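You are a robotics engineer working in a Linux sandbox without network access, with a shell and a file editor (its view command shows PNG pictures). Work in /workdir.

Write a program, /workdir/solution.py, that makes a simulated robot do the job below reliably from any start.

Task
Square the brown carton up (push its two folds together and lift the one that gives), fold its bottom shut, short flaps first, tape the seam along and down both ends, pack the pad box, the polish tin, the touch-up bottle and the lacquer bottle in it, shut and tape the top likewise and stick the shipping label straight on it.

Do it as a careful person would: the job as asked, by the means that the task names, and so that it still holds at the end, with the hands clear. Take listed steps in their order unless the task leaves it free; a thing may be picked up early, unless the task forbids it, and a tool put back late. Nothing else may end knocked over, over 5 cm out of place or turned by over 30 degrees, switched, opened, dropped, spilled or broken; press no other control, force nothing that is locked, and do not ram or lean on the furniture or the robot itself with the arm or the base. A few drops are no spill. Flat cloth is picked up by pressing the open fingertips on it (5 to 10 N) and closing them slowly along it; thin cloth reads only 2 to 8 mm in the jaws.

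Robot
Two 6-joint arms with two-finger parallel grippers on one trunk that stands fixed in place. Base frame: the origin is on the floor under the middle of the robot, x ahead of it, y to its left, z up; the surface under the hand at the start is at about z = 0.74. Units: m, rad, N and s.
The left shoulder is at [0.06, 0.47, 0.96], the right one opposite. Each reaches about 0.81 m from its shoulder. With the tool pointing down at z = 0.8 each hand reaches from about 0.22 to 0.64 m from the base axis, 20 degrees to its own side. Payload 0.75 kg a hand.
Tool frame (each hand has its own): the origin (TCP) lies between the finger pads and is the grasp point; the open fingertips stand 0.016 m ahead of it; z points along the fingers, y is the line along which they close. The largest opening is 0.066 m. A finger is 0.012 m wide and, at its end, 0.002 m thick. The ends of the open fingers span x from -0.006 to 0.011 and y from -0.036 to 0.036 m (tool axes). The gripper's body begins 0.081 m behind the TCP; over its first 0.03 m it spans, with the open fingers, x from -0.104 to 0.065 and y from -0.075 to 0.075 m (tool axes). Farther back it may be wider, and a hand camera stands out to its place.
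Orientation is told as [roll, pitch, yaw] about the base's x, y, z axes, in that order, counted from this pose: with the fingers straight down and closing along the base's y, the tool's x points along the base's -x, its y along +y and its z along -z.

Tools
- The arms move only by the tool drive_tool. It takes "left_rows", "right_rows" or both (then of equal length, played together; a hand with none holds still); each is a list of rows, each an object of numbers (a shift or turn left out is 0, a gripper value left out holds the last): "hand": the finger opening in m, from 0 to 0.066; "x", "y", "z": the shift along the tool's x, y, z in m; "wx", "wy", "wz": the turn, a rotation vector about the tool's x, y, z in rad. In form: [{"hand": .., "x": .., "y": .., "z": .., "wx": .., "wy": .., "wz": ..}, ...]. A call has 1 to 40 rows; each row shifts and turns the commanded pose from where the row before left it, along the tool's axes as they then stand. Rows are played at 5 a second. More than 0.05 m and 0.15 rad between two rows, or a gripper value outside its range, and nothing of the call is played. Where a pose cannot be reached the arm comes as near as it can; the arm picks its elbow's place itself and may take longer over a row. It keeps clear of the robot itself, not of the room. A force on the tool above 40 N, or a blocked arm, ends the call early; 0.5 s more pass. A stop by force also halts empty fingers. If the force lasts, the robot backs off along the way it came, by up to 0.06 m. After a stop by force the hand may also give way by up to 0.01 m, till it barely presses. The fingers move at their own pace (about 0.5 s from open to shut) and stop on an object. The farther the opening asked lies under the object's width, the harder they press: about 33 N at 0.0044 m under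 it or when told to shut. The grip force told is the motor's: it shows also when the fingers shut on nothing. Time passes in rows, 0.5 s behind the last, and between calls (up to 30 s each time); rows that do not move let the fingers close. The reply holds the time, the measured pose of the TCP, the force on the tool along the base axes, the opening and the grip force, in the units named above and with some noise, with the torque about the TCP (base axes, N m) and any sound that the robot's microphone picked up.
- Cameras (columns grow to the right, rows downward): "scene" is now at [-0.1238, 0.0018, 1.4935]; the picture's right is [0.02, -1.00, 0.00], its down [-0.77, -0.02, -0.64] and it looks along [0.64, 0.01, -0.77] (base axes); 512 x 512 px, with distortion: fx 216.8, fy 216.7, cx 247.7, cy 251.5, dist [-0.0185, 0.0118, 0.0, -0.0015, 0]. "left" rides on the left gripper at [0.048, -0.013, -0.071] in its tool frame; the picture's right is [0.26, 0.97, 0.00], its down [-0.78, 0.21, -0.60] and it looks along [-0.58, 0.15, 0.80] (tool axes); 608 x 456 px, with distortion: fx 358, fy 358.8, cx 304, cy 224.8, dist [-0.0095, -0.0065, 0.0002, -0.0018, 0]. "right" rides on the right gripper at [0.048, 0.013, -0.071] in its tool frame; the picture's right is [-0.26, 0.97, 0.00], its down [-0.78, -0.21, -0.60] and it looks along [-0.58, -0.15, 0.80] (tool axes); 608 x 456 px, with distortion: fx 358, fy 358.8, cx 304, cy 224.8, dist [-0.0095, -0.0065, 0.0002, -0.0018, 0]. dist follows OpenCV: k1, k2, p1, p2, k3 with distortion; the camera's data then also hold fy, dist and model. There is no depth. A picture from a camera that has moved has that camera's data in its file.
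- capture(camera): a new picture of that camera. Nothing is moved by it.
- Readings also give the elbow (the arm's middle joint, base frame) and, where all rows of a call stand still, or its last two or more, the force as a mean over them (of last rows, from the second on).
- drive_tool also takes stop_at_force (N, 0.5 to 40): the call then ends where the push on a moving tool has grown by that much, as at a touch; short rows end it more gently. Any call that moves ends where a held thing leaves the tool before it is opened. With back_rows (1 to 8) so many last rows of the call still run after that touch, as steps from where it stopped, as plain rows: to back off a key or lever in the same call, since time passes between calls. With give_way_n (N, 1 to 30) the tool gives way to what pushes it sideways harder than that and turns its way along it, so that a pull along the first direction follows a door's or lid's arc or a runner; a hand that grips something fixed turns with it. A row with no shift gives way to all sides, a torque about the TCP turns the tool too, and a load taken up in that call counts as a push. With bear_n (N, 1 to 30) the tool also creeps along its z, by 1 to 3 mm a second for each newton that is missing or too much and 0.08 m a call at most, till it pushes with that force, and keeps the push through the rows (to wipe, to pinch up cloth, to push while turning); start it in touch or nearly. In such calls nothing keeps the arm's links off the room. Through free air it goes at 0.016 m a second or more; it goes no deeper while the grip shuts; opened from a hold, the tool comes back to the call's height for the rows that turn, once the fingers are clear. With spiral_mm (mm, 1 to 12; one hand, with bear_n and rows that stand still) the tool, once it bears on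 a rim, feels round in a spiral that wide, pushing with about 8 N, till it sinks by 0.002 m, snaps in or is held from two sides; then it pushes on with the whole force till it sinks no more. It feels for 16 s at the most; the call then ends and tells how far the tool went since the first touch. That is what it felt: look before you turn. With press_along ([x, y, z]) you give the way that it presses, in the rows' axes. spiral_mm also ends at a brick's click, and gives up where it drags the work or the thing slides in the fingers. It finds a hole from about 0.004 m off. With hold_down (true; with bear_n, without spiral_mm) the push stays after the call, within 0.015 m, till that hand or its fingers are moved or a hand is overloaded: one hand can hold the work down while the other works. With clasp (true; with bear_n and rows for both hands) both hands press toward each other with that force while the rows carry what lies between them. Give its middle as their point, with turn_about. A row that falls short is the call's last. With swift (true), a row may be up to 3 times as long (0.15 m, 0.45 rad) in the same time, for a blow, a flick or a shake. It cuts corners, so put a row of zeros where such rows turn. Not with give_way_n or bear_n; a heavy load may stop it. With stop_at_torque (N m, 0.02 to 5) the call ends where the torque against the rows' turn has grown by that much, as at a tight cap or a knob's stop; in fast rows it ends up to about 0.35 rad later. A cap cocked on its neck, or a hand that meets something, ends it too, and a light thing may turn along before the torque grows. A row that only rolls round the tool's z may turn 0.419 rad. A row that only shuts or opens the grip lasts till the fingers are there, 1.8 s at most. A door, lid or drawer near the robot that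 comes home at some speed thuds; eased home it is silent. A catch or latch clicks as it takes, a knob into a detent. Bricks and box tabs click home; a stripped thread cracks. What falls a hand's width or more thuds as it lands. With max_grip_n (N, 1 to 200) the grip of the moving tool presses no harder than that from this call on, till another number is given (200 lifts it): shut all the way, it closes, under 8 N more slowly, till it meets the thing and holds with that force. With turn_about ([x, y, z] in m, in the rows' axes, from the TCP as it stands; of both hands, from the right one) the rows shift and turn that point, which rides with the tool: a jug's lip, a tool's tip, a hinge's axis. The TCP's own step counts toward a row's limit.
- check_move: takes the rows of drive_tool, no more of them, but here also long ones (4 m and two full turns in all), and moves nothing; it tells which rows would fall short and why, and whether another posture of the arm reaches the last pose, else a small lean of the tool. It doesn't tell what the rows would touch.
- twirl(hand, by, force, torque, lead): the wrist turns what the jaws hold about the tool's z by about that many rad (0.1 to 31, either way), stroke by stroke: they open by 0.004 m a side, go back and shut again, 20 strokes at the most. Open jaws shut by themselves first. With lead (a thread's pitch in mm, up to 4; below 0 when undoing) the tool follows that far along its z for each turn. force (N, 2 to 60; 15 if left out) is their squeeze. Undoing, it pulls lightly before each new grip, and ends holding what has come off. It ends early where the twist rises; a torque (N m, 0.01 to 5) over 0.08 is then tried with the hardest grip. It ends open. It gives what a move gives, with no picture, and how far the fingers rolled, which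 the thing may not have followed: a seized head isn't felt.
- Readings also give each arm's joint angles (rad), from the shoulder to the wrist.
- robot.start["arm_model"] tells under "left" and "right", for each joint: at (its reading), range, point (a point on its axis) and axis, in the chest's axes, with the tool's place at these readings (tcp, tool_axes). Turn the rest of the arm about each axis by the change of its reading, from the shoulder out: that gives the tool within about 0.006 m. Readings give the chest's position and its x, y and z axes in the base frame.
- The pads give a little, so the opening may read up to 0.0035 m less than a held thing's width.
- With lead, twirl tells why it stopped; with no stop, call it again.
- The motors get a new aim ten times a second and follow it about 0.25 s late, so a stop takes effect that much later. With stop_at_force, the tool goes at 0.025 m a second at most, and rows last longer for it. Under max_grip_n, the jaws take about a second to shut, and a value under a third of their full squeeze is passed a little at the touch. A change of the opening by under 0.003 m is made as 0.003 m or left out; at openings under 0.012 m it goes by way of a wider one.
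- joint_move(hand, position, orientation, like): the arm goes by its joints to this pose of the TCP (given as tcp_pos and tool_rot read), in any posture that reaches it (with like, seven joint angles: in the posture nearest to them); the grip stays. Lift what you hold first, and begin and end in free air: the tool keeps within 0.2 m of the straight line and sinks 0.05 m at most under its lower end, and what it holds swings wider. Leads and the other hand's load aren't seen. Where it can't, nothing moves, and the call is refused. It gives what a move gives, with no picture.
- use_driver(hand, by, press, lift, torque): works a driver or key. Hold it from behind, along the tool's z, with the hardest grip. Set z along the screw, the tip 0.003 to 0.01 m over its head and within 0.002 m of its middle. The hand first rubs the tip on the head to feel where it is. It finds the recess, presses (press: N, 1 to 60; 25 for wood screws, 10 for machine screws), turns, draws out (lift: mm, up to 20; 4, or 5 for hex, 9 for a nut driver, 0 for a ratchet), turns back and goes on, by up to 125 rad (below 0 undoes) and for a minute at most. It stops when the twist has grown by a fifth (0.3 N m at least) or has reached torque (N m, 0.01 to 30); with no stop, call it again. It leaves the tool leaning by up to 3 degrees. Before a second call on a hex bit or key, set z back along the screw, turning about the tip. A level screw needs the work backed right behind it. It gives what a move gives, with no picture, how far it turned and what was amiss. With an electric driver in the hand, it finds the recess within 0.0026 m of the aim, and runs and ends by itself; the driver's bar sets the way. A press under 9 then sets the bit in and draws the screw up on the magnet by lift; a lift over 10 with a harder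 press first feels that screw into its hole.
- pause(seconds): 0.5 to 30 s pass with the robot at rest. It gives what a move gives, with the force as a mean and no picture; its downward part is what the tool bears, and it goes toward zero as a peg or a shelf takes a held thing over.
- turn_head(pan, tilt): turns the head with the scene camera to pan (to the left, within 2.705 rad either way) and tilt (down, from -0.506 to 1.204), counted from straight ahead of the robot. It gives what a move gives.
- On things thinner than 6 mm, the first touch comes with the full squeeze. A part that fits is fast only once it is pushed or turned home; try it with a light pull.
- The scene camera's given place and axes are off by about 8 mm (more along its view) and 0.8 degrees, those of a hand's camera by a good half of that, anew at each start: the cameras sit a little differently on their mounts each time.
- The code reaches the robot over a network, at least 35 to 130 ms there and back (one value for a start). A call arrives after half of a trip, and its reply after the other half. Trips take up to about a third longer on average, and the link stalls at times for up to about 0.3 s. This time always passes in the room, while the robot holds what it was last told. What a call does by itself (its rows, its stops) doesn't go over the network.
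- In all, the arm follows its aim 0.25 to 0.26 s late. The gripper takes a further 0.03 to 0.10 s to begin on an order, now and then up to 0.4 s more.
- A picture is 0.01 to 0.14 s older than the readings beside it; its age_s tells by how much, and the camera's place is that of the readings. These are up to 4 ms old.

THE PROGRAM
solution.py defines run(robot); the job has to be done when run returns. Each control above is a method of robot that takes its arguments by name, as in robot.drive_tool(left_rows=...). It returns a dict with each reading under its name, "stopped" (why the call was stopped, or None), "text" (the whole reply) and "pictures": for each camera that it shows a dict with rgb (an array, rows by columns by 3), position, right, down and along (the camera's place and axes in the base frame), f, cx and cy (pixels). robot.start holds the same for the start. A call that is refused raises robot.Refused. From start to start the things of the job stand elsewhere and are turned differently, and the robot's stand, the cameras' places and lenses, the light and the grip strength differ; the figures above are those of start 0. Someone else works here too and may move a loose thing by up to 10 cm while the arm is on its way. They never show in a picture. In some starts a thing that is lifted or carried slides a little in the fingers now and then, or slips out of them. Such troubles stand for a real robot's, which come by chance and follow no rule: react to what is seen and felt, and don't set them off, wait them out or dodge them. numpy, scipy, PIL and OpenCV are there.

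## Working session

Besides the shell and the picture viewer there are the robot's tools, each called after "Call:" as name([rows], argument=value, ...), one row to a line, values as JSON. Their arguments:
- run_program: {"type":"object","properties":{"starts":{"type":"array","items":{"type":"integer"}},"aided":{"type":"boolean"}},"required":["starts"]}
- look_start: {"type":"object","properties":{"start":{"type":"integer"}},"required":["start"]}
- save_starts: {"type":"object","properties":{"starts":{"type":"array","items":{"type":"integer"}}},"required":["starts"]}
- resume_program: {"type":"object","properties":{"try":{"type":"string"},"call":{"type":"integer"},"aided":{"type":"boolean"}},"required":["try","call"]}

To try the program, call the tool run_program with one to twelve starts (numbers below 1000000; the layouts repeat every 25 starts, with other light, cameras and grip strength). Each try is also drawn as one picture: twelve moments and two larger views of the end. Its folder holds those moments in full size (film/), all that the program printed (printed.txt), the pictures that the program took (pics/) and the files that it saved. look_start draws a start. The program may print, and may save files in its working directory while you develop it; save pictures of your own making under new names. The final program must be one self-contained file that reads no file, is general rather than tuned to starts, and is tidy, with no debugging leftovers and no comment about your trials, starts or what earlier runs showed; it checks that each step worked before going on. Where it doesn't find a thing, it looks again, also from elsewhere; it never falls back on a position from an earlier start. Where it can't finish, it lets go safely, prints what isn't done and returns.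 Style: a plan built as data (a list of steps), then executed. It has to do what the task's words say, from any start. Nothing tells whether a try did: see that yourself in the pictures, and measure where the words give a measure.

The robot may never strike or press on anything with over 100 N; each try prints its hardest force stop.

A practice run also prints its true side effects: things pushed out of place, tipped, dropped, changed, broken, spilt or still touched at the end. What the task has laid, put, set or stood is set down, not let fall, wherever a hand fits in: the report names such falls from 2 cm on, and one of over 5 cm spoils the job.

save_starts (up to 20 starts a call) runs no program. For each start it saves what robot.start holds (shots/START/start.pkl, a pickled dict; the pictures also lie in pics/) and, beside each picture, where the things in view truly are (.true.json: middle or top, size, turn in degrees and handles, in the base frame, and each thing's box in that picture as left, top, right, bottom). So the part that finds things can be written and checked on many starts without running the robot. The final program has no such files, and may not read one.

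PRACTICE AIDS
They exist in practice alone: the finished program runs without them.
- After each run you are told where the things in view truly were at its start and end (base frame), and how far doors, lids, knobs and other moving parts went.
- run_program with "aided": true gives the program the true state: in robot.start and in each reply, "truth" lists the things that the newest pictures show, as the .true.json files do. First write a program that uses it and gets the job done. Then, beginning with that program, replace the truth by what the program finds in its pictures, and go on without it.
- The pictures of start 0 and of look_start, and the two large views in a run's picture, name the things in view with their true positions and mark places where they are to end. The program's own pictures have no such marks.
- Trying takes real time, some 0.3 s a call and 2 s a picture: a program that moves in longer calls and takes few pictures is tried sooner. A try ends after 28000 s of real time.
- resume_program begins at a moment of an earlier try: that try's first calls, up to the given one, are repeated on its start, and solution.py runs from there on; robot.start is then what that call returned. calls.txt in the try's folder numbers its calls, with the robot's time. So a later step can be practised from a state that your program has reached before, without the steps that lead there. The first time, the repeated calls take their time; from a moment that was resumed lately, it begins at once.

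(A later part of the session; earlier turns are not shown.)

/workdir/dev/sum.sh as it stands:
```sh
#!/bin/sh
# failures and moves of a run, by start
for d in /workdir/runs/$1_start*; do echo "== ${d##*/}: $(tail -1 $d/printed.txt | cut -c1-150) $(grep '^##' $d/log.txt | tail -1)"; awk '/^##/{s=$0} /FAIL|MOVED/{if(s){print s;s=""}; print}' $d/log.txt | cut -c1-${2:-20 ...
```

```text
truly, at the end (base frame, m): brown carton middle [0.398, -0.055, 0.792], turned -137.0 degrees; pad box middle [0.502, -0.614, 0.754], turned 163.0 degrees; brown carton inside top [0.349, -0.002, 0.748], turned -137.0 degrees; polish tin middle [0.499, -0.493, 0.753], turned 59.0 degrees; touch-up bottle middle [0.411, -0.552, 0.777], turned -20.0 degrees; lacquer bottle middle [0.408, -0.672, 0.777], turned -147.0 degrees; shipping label middle [0.523, 0.243, 0.815], turned -67.0 degrees; red tape gun middle [0.411, 0.431, 0.769], turned 5.0 degrees; brown carton back top flap middle [0.282, 0.07, 0.867], turned to -48.8 degrees (shut 90.0, open 0.0); brown carton left top flap middle [0.424, 0.067, 0.875], turned to 0.3 degrees (shut 90.0, open 0.0); label feeder middle [0.558, 0.258, 0.777], turned -67.0 degrees
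truly, parts that move: brown carton left top flap turns from 90 (shut) to 0 (open) degrees: 0 at the start, 0 to 0.4 on the way, 0.3 at the end; brown carton front top flap turns from 90 (shut) to 0 (open) degrees: 0 at the start, -82.1 to 1.8 on the way, -47 at the end; brown carton back wall turns from 90 (shut) to 0 (open) degrees: 178 at the start, 45 to 178 on the way, 90.6 at the end; brown carton back bottom flap turns from 90 (shut) to 0 (open) degrees: 0 at the start, -48.9 to 90.4 on the way, 90.3 at the end; brown carton left wall turns from 90 (shut) to 0 (open) degrees: 2 at the start, 2 to 135 on the way, 89.4 at the end; brown carton back top flap turns from 90 (shut) to 0 (open) degrees: 0 at the start, -84.9 to 1.6 on the way, -48.8 at the end; brown carton left bottom flap turns from 90 (shut) to 0 (open) degrees: 0 at the start, 0 to 149.1 on the way, 89.9 at the end; brown carton front bottom flap turns from 90 (shut) to 0 (open) degrees: 0 at the start, -47.6 to 90.4 on the way, 90.2 at the end
Trying to square the carton up: stopped in row 4 (left hand): the force on the tool passed its limit at 40 N (the readings are from after the stop); the commanded pose is now the measured one.
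Trying to pack the pad box: the pad box is out of reach.
Trying to pack the pad box: the pad box is out of reach.
Trying to pack the pad box: the pad box is out of reach.
Trying to pack the pad box: the pad box is out of reach.
Not done: pack the pad box

start 18: the program ran to its end; ended at 1755 s after 897 calls; force stops 0; side effects: none; picture: runs/085_start18/film.png
truly, at the start (base frame, m): pad box middle [0.356, -0.309, 0.754], turned -85.0 degrees; brown carton inside top [0.258, 0.024, 0.813], turned -77.0 degrees; polish tin middle [0.537, -0.149, 0.753], turned 80.0 degrees; touch-up bottle middle [0.459, -0.228, 0.777], turned 57.0 degrees; lacquer bottle middle [0.53, -0.315, 0.777], turned 167.0 degrees; shipping label middle [0.514, 0.107, 0.815], turned -50.0 degrees; brown carton left top flap middle [0.375, 0.083, 0.748], turned to 0.0 degrees (shut 90.0, open 0.0); brown carton left wall middle [0.295, 0.064, 0.748], turned to 2.0 degrees (shut 90.0, open 0.0); brown carton front top flap middle [0.386, 0.054, 0.742], turned to 0.0 degrees (shut 90.0, open 0.0); brown carton left bottom flap middle [0.214, 0.045, 0.748], turned to 0.0 degrees (shut 90.0, open 0.0); brown carton back top flap middle [0.417, -0.082, 0.751], turned to 0.0 degrees (shut 90.0, open 0.0); brown carton back wall middle [0.333, -0.102, 0.751], turned to 178.0 degrees (shut 90.0, open 0.0); label feeder middle [0.543, 0.131, 0.777], turned -50.0 degrees; brown carton right top flap middle [0.421, -0.112, 0.744], turned to -0.0 degrees (shut 90.0, open 0.0); brown carton back bottom flap middle [0.249, -0.121, 0.751], turned to 0.0 degrees (shut 90.0, open 0.0); red tape gun middle [0.456, 0.33, 0.769], turned 7.0 degrees
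truly, at the end (base frame, m): brown carton middle [0.439, -0.142, 0.792], turned -89.0 degrees; shipping label middle [0.388, -0.143, 0.845], turned 178.0 degrees; brown carton right top flap middle [0.368, -0.209, 0.839], turned to 90.3 degrees (shut 90.0, open 0.0); brown carton right wall middle [0.368, -0.245, 0.792], turned to 89.7 degrees (shut 90.0, open 0.0); brown carton back top flap middle [0.331, -0.144, 0.843], turned to 90.3 degrees (shut 90.0, open 0.0); red tape gun middle [0.46, 0.329, 0.769], turned 7.0 degrees; brown carton front top flap middle [0.403, -0.142, 0.843], turned to 90.4 degrees (shut 90.0, open 0.0); brown carton back wall middle [0.295, -0.144, 0.792], turned to 90.3 degrees (shut 90.0, open 0.0); brown carton left top flap middle [0.366, -0.077, 0.839], turned to 90.4 degrees (shut 90.0, open 0.0)
truly, parts that move: brown carton left top flap turns from 90 (shut) to 0 (open) degrees: 0 at the start, 0 to 148.8 on the way, 90.4 at the end; brown carton left wall turns from 90 (shut) to 0 (open) degrees: 2 at the start, 2 to 135 on the way, 89.7 at the end; brown carton front top flap turns from 90 (shut) to 0 (open) degrees: 0 at the start, -71.2 to 90.4 on the way, 90.4 at the end; brown carton left bottom flap turns from 90 (shut) to 0 (open) degrees: 0 at the start, 0 to 149.2 on the way, 89.7 at the end; brown carton back top flap turns from 90 (shut) to 0 (open) degrees: 0 at the start, -81.7 to 90.4 on the way, 90.3 at the end; brown carton back wall turns from 90 (shut) to 0 (open) degrees: 178 at the start, 45 to 178 on the way, 90.3 at the end; brown carton right top flap turns from 90 (shut) to 0 (open) degrees: -0 at the start, -0 to 149.1 on the way, 90.3 at the end; brown carton back bottom flap turns from 90 (shut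) to 0 (open) degrees: 0 at the start, -47.4 to 90.4 on the way, 90 at the end
Trying to set the goods aside: the fingers missed the pad box.
Trying to tape the bottom: stopped in row 7 (left hand): the held thing left the tool; the commanded pose is now the measured one.
Trying to stick the label on: it found no way there; nothing moved.
done

start 24: the program ran to its end; ended at 1746 s after 893 calls; force stops 0; side effects: none; picture: runs/085_start24/film.png
truly, at the start (base frame, m): pad box middle [0.412, -0.272, 0.754], turned 58.0 degrees; brown carton inside top [0.261, 0.025, 0.813], turned -84.0 degrees; polish tin middle [0.569, 0.074, 0.753], turned 89.0 degrees; touch-up bottle middle [0.512, -0.173, 0.777], turned 64.0 degrees; lacquer bottle middle [0.508, -0.076, 0.777], turned 110.0 degrees; shipping label middle [0.536, 0.22, 0.815], turned -92.0 degrees; brown carton back wall middle [0.32, -0.11, 0.751], turned to 178.0 degrees (shut 90.0, open 0.0); brown carton back top flap middle [0.406, -0.101, 0.751], turned to 0.0 degrees (shut 90.0, open 0.0); brown carton back bottom flap middle [0.234, -0.119, 0.751], turned to 0.0 degrees (shut 90.0, open 0.0); brown carton left wall middle [0.302, 0.059, 0.748], turned to 2.0 degrees (shut 90.0, open 0.0); brown carton left top flap middle [0.384, 0.068, 0.748], turned to 0.0 degrees (shut 90.0, open 0.0); brown carton front top flap middle [0.391, 0.038, 0.742], turned to 0.0 degrees (shut 90.0, open 0.0); brown carton left bottom flap middle [0.22, 0.051, 0.748], turned to 0.0 degrees (shut 90.0, open 0.0); label feeder middle [0.574, 0.219, 0.777], turned -92.0 degrees; red tape gun middle [0.438, 0.381, 0.769], turned -3.0 degrees
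truly, at the end (base frame, m): brown carton middle [0.435, -0.076, 0.792], turned -91.0 degrees; shipping label middle [0.385, -0.077, 0.845], turned 179.0 degrees; red tape gun middle [0.45, 0.382, 0.769], turned -3.0 degrees; brown carton right top flap middle [0.361, -0.141, 0.838], turned to 91.1 degrees (shut 90.0, open 0.0); brown carton right wall middle [0.361, -0.177, 0.792], turned to 89.4 degrees (shut 90.0, open 0.0); brown carton back top flap middle [0.327, -0.075, 0.843], turned to 90.3 degrees (shut 90.0, open 0.0); brown carton front top flap middle [0.399, -0.076, 0.843], turned to 90.4 degrees (shut 90.0, open 0.0); brown carton back wall middle [0.291, -0.074, 0.792], turned to 90.6 degrees (shut 90.0, open 0.0); label feeder middle [0.574, 0.219, 0.777], turned -91.0 degrees
truly, parts that move: brown carton back wall turns from 90 (shut) to 0 (open) degrees: 178 at the start, 45.5 to 178 on the way, 90.6 at the end; brown carton back top flap turns from 90 (shut) to 0 (open) degrees: 0 at the start, -86.4 to 90.4 on the way, 90.3 at the end; brown carton back bottom flap turns from 90 (shut) to 0 (open) degrees: 0 at the start, -52 to 90.4 on the way, 90 at the end; brown carton left wall turns from 90 (shut) to 0 (open) degrees: 2 at the start, 2 to 134.5 on the way, 89.4 at the end; brown carton left top flap turns from 90 (shut) to 0 (open) degrees: 0 at the start, 0 to 149.3 on the way, 91 at the end; brown carton front top flap turns from 90 (shut) to 0 (open) degrees: 0 at the start, -86.4 to 90.5 on the way, 90.4 at the end; brown carton left bottom flap turns from 90 (shut) to 0 (open) degrees: 0 at the start, 0 to 148.6 on the way, 89.7 at the end; brown carton front bottom flap turns from 90 (shut) to 0 (open) degrees: 0 at the start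, -50.3 to 90.3 on the way, 90 at the end
done

start 5: the program ran to its end; ended at 1698 s after 877 calls; force stops 0; side effects: none; picture: runs/085_start5/film.png
truly, at the start (base frame, m): brown carton middle [0.362, 0.088, 0.742], turned -111.0 degrees; pad box middle [0.567, 0.01, 0.754], turned -117.0 degrees; brown carton inside top [0.32, 0.104, 0.813], turned -111.0 degrees; polish tin middle [0.484, -0.112, 0.753], turned -166.0 degrees; touch-up bottle middle [0.558, 0.118, 0.777], turned 62.0 degrees; lacquer bottle middle [0.498, -0.198, 0.777], turned -92.0 degrees; shipping label middle [0.544, 0.239, 0.815], turned -92.0 degrees; brown carton back wall middle [0.312, -0.042, 0.751], turned to 178.0 degrees (shut 90.0, open 0.0); brown carton back top flap middle [0.393, -0.073, 0.751], turned to 0.0 degrees (shut 90.0, open 0.0); brown carton back bottom flap middle [0.231, -0.011, 0.751], turned to 0.0 degrees (shut 90.0, open 0.0); brown carton front top flap middle [0.443, 0.057, 0.742], turned to 0.0 degrees (shut 90.0, open 0.0); brown carton left wall middle [0.373, 0.116, 0.748], turned to 2.0 degrees (shut 90.0, open 0.0); brown carton left top flap middle [0.45, 0.087, 0.748], turned to 0.0 degrees (shut 90.0, open 0.0); brown carton left bottom flap middle [0.296, 0.146, 0.748], turned to 0.0 degrees (shut 90.0, open 0.0); brown carton front bottom flap middle [0.281, 0.119, 0.742], turned to 0.0 degrees (shut 90.0, open 0.0); red tape gun middle [0.407, 0.384, 0.769], turned 2.0 degrees
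truly, at the end (base frame, m): brown carton middle [0.433, -0.068, 0.792], turned -92.0 degrees; shipping label middle [0.385, -0.068, 0.845], turned 178.0 degrees; red tape gun middle [0.405, 0.383, 0.769], turned 2.0 degrees; brown carton right top flap middle [0.358, -0.132, 0.839], turned to 90.1 degrees (shut 90.0, open 0.0); brown carton right wall middle [0.357, -0.168, 0.792], turned to 88.8 degrees (shut 90.0, open 0.0); brown carton back top flap middle [0.325, -0.066, 0.843], turned to 90.3 degrees (shut 90.0, open 0.0); brown carton front top flap middle [0.398, -0.066, 0.843], turned to 90.3 degrees (shut 90.0, open 0.0); brown carton back wall middle [0.29, -0.065, 0.792], turned to 91.2 degrees (shut 90.0, open 0.0); label feeder middle [0.582, 0.237, 0.777], turned -92.0 degrees
truly, parts that move: brown carton back wall turns from 90 (shut) to 0 (open) degrees: 178 at the start, 46.3 to 178 on the way, 91.2 at the end; brown carton back top flap turns from 90 (shut) to 0 (open) degrees: 0 at the start, -84.5 to 90.4 on the way, 90.3 at the end; brown carton back bottom flap turns from 90 (shut) to 0 (open) degrees: 0 at the start, -52.9 to 90.4 on the way, 90 at the end; brown carton front top flap turns from 90 (shut) to 0 (open) degrees: 0 at the start, -82.2 to 90.4 on the way, 90.3 at the end; brown carton left wall turns from 90 (shut) to 0 (open) degrees: 2 at the start, 2 to 133.7 on the way, 88.8 at the end; brown carton left top flap turns from 90 (shut) to 0 (open) degrees: 0 at the start, 0 to 148.6 on the way, 90.1 at the end; brown carton left bottom flap turns from 90 (shut) to 0 (open) degrees: 0 at the start, 0 to 148.9 on the way, 89.7 at the end; brown carton front bottom flap turns from 90 (shut) to 0 (open) degrees: 0 at the start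, -49.1 to 90.3 on the way, 90 at the end
done

start 22: the program ran to its end; ended at 1767 s after 881 calls; force stops 0; side effects: none; picture: runs/085_start22/film.png
truly, at the start (base frame, m): brown carton middle [0.363, 0.045, 0.742], turned -90.0 degrees; pad box middle [0.514, -0.321, 0.754], turned 171.0 degrees; brown carton inside top [0.318, 0.045, 0.813], turned -90.0 degrees; polish tin middle [0.651, -0.152, 0.753], turned -68.0 degrees; touch-up bottle middle [0.423, -0.222, 0.777], turned -90.0 degrees; lacquer bottle middle [0.536, -0.017, 0.777], turned 153.0 degrees; shipping label middle [0.576, 0.14, 0.815], turned -90.0 degrees; brown carton left wall middle [0.363, 0.075, 0.748], turned to 2.0 degrees (shut 90.0, open 0.0); brown carton left bottom flap middle [0.281, 0.075, 0.748], turned to 0.0 degrees (shut 90.0, open 0.0); brown carton front bottom flap middle [0.277, 0.045, 0.742], turned to 0.0 degrees (shut 90.0, open 0.0); brown carton left top flap middle [0.445, 0.075, 0.748], turned to 0.0 degrees (shut 90.0, open 0.0); brown carton back bottom flap middle [0.277, -0.095, 0.751], turned to 0.0 degrees (shut 90.0, open 0.0); brown carton back wall middle [0.363, -0.095, 0.751], turned to 178.0 degrees (shut 90.0, open 0.0); brown carton front top flap middle [0.449, 0.045, 0.742], turned to 0.0 degrees (shut 90.0, open 0.0); brown carton back top flap middle [0.449, -0.095, 0.751], turned to 0.0 degrees (shut 90.0, open 0.0); red tape gun middle [0.407, 0.284, 0.769], turned 2.0 degrees
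truly, at the end (base frame, m): brown carton middle [0.436, -0.122, 0.792], turned -92.0 degrees; shipping label middle [0.384, -0.123, 0.845], turned 178.0 degrees; brown carton right top flap middle [0.36, -0.188, 0.839], turned to 90.0 degrees (shut 90.0, open 0.0); brown carton right wall middle [0.36, -0.223, 0.792], turned to 87.5 degrees (shut 90.0, open 0.0); red tape gun middle [0.406, 0.283, 0.769], turned 0.0 degrees; brown carton back top flap middle [0.328, -0.123, 0.843], turned to 90.3 degrees (shut 90.0, open 0.0); brown carton front top flap middle [0.401, -0.12, 0.843], turned to 90.3 degrees (shut 90.0, open 0.0); brown carton back wall middle [0.293, -0.122, 0.792], turned to 92.5 degrees (shut 90.0, open 0.0); brown carton left top flap middle [0.369, -0.056, 0.839], turned to 90.0 degrees (shut 90.0, open 0.0)
truly, parts that move: brown carton left wall turns from 90 (shut) to 0 (open) degrees: 2 at the start, 2 to 135 on the way, 87.5 at the end; brown carton left bottom flap turns from 90 (shut) to 0 (open) degrees: 0 at the start, 0 to 148.2 on the way, 89.7 at the end; brown carton front bottom flap turns from 90 (shut) to 0 (open) degrees: 0 at the start, -48.6 to 90.3 on the way, 90 at the end; brown carton left top flap turns from 90 (shut) to 0 (open) degrees: 0 at the start, 0 to 147.8 on the way, 90 at the end; brown carton back bottom flap turns from 90 (shut) to 0 (open) degrees: 0 at the start, -47.2 to 90.4 on the way, 90 at the end; brown carton back wall turns from 90 (shut) to 0 (open) degrees: 178 at the start, 45 to 178 on the way, 92.5 at the end; brown carton front top flap turns from 90 (shut) to 0 (open) degrees: 0 at the start, -76.3 to 90.4 on the way, 90.3 at the end; brown carton back top flap turns from 90 (shut) to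 0 (open) degrees: 0 at the start, -79.2 to 90.3 on the way, 90.3 at the end
Trying to tape the top: stopped in row 10 (left hand): the held thing left the tool; the commanded pose is now the measured one.
done

start 13: the program ran to its end; ended at 1877 s after 933 calls; force stops 0; side effects: none; picture: runs/085_start13/film.png
truly, at the start (base frame, m): pad box middle [0.365, -0.251, 0.754], turned 100.0 degrees; brown carton inside top [0.337, 0.227, 0.813], turned -93.0 degrees; polish tin middle [0.429, -0.125, 0.753], turned -12.0 degrees; touch-up bottle middle [0.549, 0.132, 0.777], turned -47.0 degrees; lacquer bottle middle [0.581, -0.073, 0.777], turned 48.0 degrees; shipping label middle [0.569, 0.239, 0.815], turned -88.0 degrees; brown carton left wall middle [0.383, 0.255, 0.748], turned to 2.0 degrees (shut 90.0, open 0.0); brown carton right wall middle [0.374, 0.054, 0.744], turned to 2.0 degrees (shut 90.0, open 0.0); brown carton back wall middle [0.375, 0.085, 0.751], turned to 178.0 degrees (shut 90.0, open 0.0); brown carton left top flap middle [0.466, 0.251, 0.748], turned to 0.0 degrees (shut 90.0, open 0.0); brown carton left bottom flap middle [0.301, 0.259, 0.748], turned to 0.0 degrees (shut 90.0, open 0.0); brown carton back bottom flap middle [0.289, 0.089, 0.751], turned to 0.0 degrees (shut 90.0, open 0.0); brown carton right top flap middle [0.456, 0.051, 0.744], turned to -0.0 degrees (shut 90.0, open 0.0); brown carton front top flap middle [0.468, 0.22, 0.742], turned to 0.0 degrees (shut 90.0, open 0.0); brown carton front bottom flap middle [0.296, 0.229, 0.742], turned to 0.0 degrees (shut 90.0, open 0.0); brown carton back top flap middle [0.461, 0.081, 0.751], turned to 0.0 degrees (shut 90.0, open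 0.0)
truly, at the end (base frame, m): brown carton middle [0.426, -0.078, 0.792], turned -95.0 degrees; shipping label middle [0.374, -0.073, 0.845], turned 175.0 degrees; red tape gun middle [0.477, 0.423, 0.769], turned 2.0 degrees; brown carton right top flap middle [0.347, -0.14, 0.839], turned to 90.0 degrees (shut 90.0, open 0.0); brown carton right wall middle [0.346, -0.176, 0.792], turned to 87.7 degrees (shut 90.0, open 0.0); brown carton back top flap middle [0.318, -0.074, 0.843], turned to 90.2 degrees (shut 90.0, open 0.0); brown carton front top flap middle [0.391, -0.075, 0.843], turned to 90.3 degrees (shut 90.0, open 0.0); brown carton back wall middle [0.283, -0.071, 0.792], turned to 92.3 degrees (shut 90.0, open 0.0)
truly, parts that move: brown carton left wall turns from 90 (shut) to 0 (open) degrees: 2 at the start, 2 to 135 on the way, 87.7 at the end; brown carton right wall turns from 90 (shut) to 0 (open) degrees: 2 at the start, 2 to 135 on the way, 87.7 at the end; brown carton back wall turns from 90 (shut) to 0 (open) degrees: 178 at the start, 45 to 178 on the way, 92.3 at the end; brown carton left top flap turns from 90 (shut) to 0 (open) degrees: 0 at the start, 0 to 148.8 on the way, 90 at the end; brown carton left bottom flap turns from 90 (shut) to 0 (open) degrees: 0 at the start, 0 to 149.1 on the way, 89.7 at the end; brown carton back bottom flap turns from 90 (shut) to 0 (open) degrees: 0 at the start, -49.3 to 90.4 on the way, 90 at the end; brown carton right top flap turns from 90 (shut) to 0 (open) degrees: -0 at the start, -0 to 148.4 on the way, 90 at the end; brown carton front top flap turns from 90 (shut) to 0 (open) degrees: 0 at the start, -70.5 to 90.4 on the way, 90.3 at the end
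Trying to pack the pad box: the fingers missed the pad box.
done
```

```bash
cd /workdir && cp -r src src_085 && dev/sum.sh 085 170 | grep -v "shipping_label.*peel_label" | uniq | awk '!s[substr($0,index($0," c")+5)]++ || /^==|^##/' | head -90
```

```text
== 085_start1: Not done: set the goods aside ## set the goods aside #125 c40 t=212
## set the goods aside #125 c40 t=212
   FAIL #185 c46 the pad box is out of reach @ set_goods_aside>plan_parking
   FAIL check #187 c46
   FAIL check #189 c46
   FAIL check #191 c46
   FAIL check #193 c46
   FAIL check #195 c46
== 085_start10: Not done: set the goods aside ## set the goods aside #127 c40 t=214
## set the goods aside #127 c40 t=214
   FAIL #153 c43 stopped in row 8 (right hand): the held thing left the tool; the commanded pose is now the measured one @ set_goods_aside>carry>carry>pick_good
   FAIL check #157 c43
   FAIL #234 c55 the touch-up bottle is out of reach @ set_goods_aside>plan_parking
   FAIL check #236 c55
   FAIL check #238 c55
   FAIL check #240 c55
   FAIL check #242 c55
== 085_start13: done ## end #933 c249 t=1877
## square the carton up #227 c50 t=406
   MOVED #103-240 c [0.382, 0.224, 0.742] -93.0 -> [0.357, -0.047, 0.742] -99.0 tilt 0 watch<look_at_carton<look_at_carton
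   MOVED #249-256 c [0.357, -0.047, 0.742] -99.0 -> [0.347, -0.041, 0.742] -91.0 tilt 0 watch<look_at_carton<look_at_carton
## pack the pad box #552 c157 t=1105
   MOVED #567-568 pad_box [0.5, -0.492, 0.754] -5.0 -> [0.568, -0.534, 0.754] -5.0 tilt 0 pick_good<pack<action
   MOVED #568-569 pad_box [0.568, -0.534, 0.754] -5.0 -> [0.573, -0.537, 0.754] -6.0 tilt 0 settle<pick_good<pack
   FAIL #573 c163 the fingers missed the pad box @ pack>pick_good
   FAIL check #595 c169
## fold the top's long flaps #776 c213 t=1540
   MOVED #785-786 pad_box [0.369, 0.027, 0.761] 42.0 -> [0.373, 0.018, 0.761] 43.0 tilt 0 sweep<bend_flaps<fold_long_flaps
   MOVED #785-786 polish_tin [0.316, -0.023, 0.76] -21.0 -> [0.321, -0.033, 0.76] -21.0 tilt 0 sweep<bend_flaps<fold_long_flaps
   MOVED #785-786 touch-up_bottle [0.309, 0.03, 0.781] 88.0 -> [0.313, 0.02, 0.78] 88.0 tilt 0 sweep<bend_flaps<fold_long_flaps
   MOVED #785-786 lacquer_bottle [0.375, -0.037, 0.781] -25.0 -> [0.38, -0.047, 0.78] -25.0 tilt 0 sweep<bend_flaps<fold_long_flaps
## stick the label on #870 c232 t=1744
== 085_start15: done ## end #859 c223 t=1704
## square the carton up #213 c48 t=373
   MOVED #107-227 c [0.413, 0.122, 0.742] -91.0 -> [0.367, -0.042, 0.742] -92.0 tilt 0 watch<look_at_carton<look_at_carton
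## fold the top's long flaps #702 c188 t=1378
   MOVED #713-714 pad_box [0.373, 0.024, 0.761] 42.0 -> [0.377, 0.019, 0.761] 42.0 tilt 0 sweep<bend_flaps<fold_long_flaps
   MOVED #713-714 touch-up_bottle [0.314, 0.024, 0.781] 74.0 -> [0.319, 0.019, 0.781] 74.0 tilt 0 sweep<bend_flaps<fold_long_flaps
   MOVED #713-714 lacquer_bottle [0.373, -0.039, 0.781] 81.0 -> [0.377, -0.043, 0.781] 81.0 tilt 0 sweep<bend_flaps<fold_long_flaps
## stick the label on #795 c206 t=1577
== 085_start18: done ## end #896 c240 t=1755
## set the goods aside #125 c40 t=211
   MOVED #129-130 pad_box [0.356, -0.309, 0.754] -85.0 -> [0.299, -0.32, 0.754] -87.0 tilt 0 pick_good<carry<carry
   MOVED #130-131 pad_box [0.299, -0.32, 0.754] -87.0 -> [0.263, -0.324, 0.754] -84.0 tilt 0 settle<pick_good<carry
   FAIL #136 c41 the fingers missed the pad box @ set_goods_aside>carry>carry>pick_good
   FAIL check #139 c41
## square the carton up #230 c55 t=398
   MOVED #99-246 c [0.302, 0.035, 0.742] -77.0 -> [0.369, -0.041, 0.742] -91.0 tilt 0 confirm_carton<approach_carton<come_to_folds
## tape the bottom #402 c112 t=772
   FAIL #417 c115 stopped in row 7 (left hand): the held thing left the tool; the commanded pose is now the measured one @ tape_seam>take_gun>shift>glide
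   FAIL check #428 c118
## fold the top's short flaps #698 c189 t=1337
   MOVED #706-707 pad_box [0.375, -0.001, 0.761] -137.0 -> [0.378, 0.002, 0.761] -137.0 tilt 0 sweep<bend_flaps<fold_short_flaps
   MOVED #706-707 polish_tin [0.325, -0.052, 0.76] 70.0 -> [0.328, -0.049, 0.76] 70.0 tilt 0 sweep<bend_flaps<fold_short_flaps
   MOVED #706-707 touch-up_bottle [0.319, 0.002, 0.781] 162.0 -> [0.322, 0.005, 0.781] 162.0 tilt 0 sweep<bend_flaps<fold_short_flaps
## stick the label on #824 c220 t=1621
   FAIL #854 c228 it found no way there; nothing moved @ stick_label>lay_label>approach_carton>approach>travel>jump
   FAIL check #865 c231
== 085_start2: done ## end #884 c238 t=1753
## square the carton up #205 c48 t=355
   MOVED #98-215 c [0.359, 0.084, 0.742] -109.0 -> [0.366, -0.039, 0.742] -94.0 tilt 0 watch<look_at_carton<look_at_carton
## fold the top's long flaps #683 c188 t=1341
   MOVED #692-693 pad_box [0.378, 0.03, 0.761] 43.0 -> [0.387, 0.019, 0.761] 44.0 tilt 0 sweep<bend_flaps<fold_long_flaps
   MOVED #692-693 polish_tin [0.323, -0.02, 0.76] 15.0 -> [0.333, -0.031, 0.76] 16.0 tilt 0 sweep<bend_flaps<fold_long_flaps
   MOVED #692-693 touch-up_bottle [0.319, 0.034, 0.781] 87.0 -> [0.328, 0.022, 0.781] 88.0 tilt 0 sweep<bend_flaps<fold_long_flaps
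   MOVED #692-693 lacquer_bottle [0.374, -0.032, 0.781] 136.0 -> [0.384, -0.043, 0.781] 137.0 tilt 0 sweep<bend_flaps<fold_long_flaps
## tape the top #701 c194 t=1378
   MOVED #706-707 lacquer_bottle [0.384, -0.043, 0.781] 137.0 -> [0.377, -0.034, 0.781] 133.0 tilt 0 sweep<slide_box<tape_seam
   MOVED #705-712 touch-up_bottle [0.328, 0.022, 0.781] 88.0 -> [0.325, 0.033, 0.781] 84.0 tilt 0 watch<look_at_carton<look_at_carton
   FAIL #772 c208 stopped in row 32 (left hand): the held thing left the tool; the commanded pose is now the measured one @ tape_seam>put_gun_back>travel
## stick the label on #785 c213 t=1550
== 085_start20: done ## end #845 c223 t=1610
## square the carton up #212 c48 t=343
   MOVED #107-222 c [0.348, 0.066, 0.742] -105.0 -> [0.36, -0.047, 0.742] -94.0 tilt 0 watch<look_at_carton<look_at_carton
## stick the label on #780 c206 t=1488
== 085_start22: done ## end #881 c230 t=1767
## square the carton up #205 c48 t=358
   MOVED #209-216 c [0.363, 0.045, 0.742] -90.0 -> [0.37, -0.084, 0.742] -93.0 tilt 0 watch<look_at_carton<look_at_carton
## fold the top's long flaps #694 c188 t=1387
   MOVED #705-706 pad_box [0.375, 0.032, 0.761] -137.0 -> [0.378, 0.025, 0.761] -136.0 tilt 0 sweep<bend_flaps<fold_long_flaps
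   MOVED #705-706 touch-up_bottle [0.313, 0.034, 0.781] 7.0 -> [0.316, 0.025, 0.781] 9.0 tilt 0 sweep<bend_flaps<fold_long_flaps
   MOVED #705-706 lacquer_bottle [0.374, -0.032, 0.781] 56.0 -> [0.379, -0.039, 0.781] 57.0 tilt 0 sweep<bend_flaps<fold_long_flaps
## tape the top #714 c194 t=1429
   FAIL #732 c197 stopped in row 10 (left hand): the held thing left the tool; the commanded pose is now the measured one @ tape_seam>take_gun>shift>glide
   FAIL check #741 c200
## stick the label on #817 c213 t=1639
== 085_start24: done ## end #893 c236 t=1746
## square the carton up #225 c50 t=379
   MOVED #90-235 c [0.305, 0.029, 0.742] -84.0 -> [0.36, -0.046, 0.742] -90.0 tilt 0 watch<look_at_carton<look_at_carton
## fold the top's long flaps #714 c192 t=1389
```

```bash
cd /workdir && ls && wc -l src/*.py
```

```text
__pycache__
build.sh
dev
mk.sh
pics
runs
shots
solution.py
src
src_068
src_077
src_078
src_081
src_084
src_085
start0
   288 src/a_base.py
   332 src/b_drive.py
   362 src/c_see.py
   360 src/c_things.py
   182 src/d_flat.py
   250 src/e_box.py
   222 src/f_tape.py
   224 src/g_goods.py
   122 src/h_label.py
   123 src/i_plan.py
  2465 total
```

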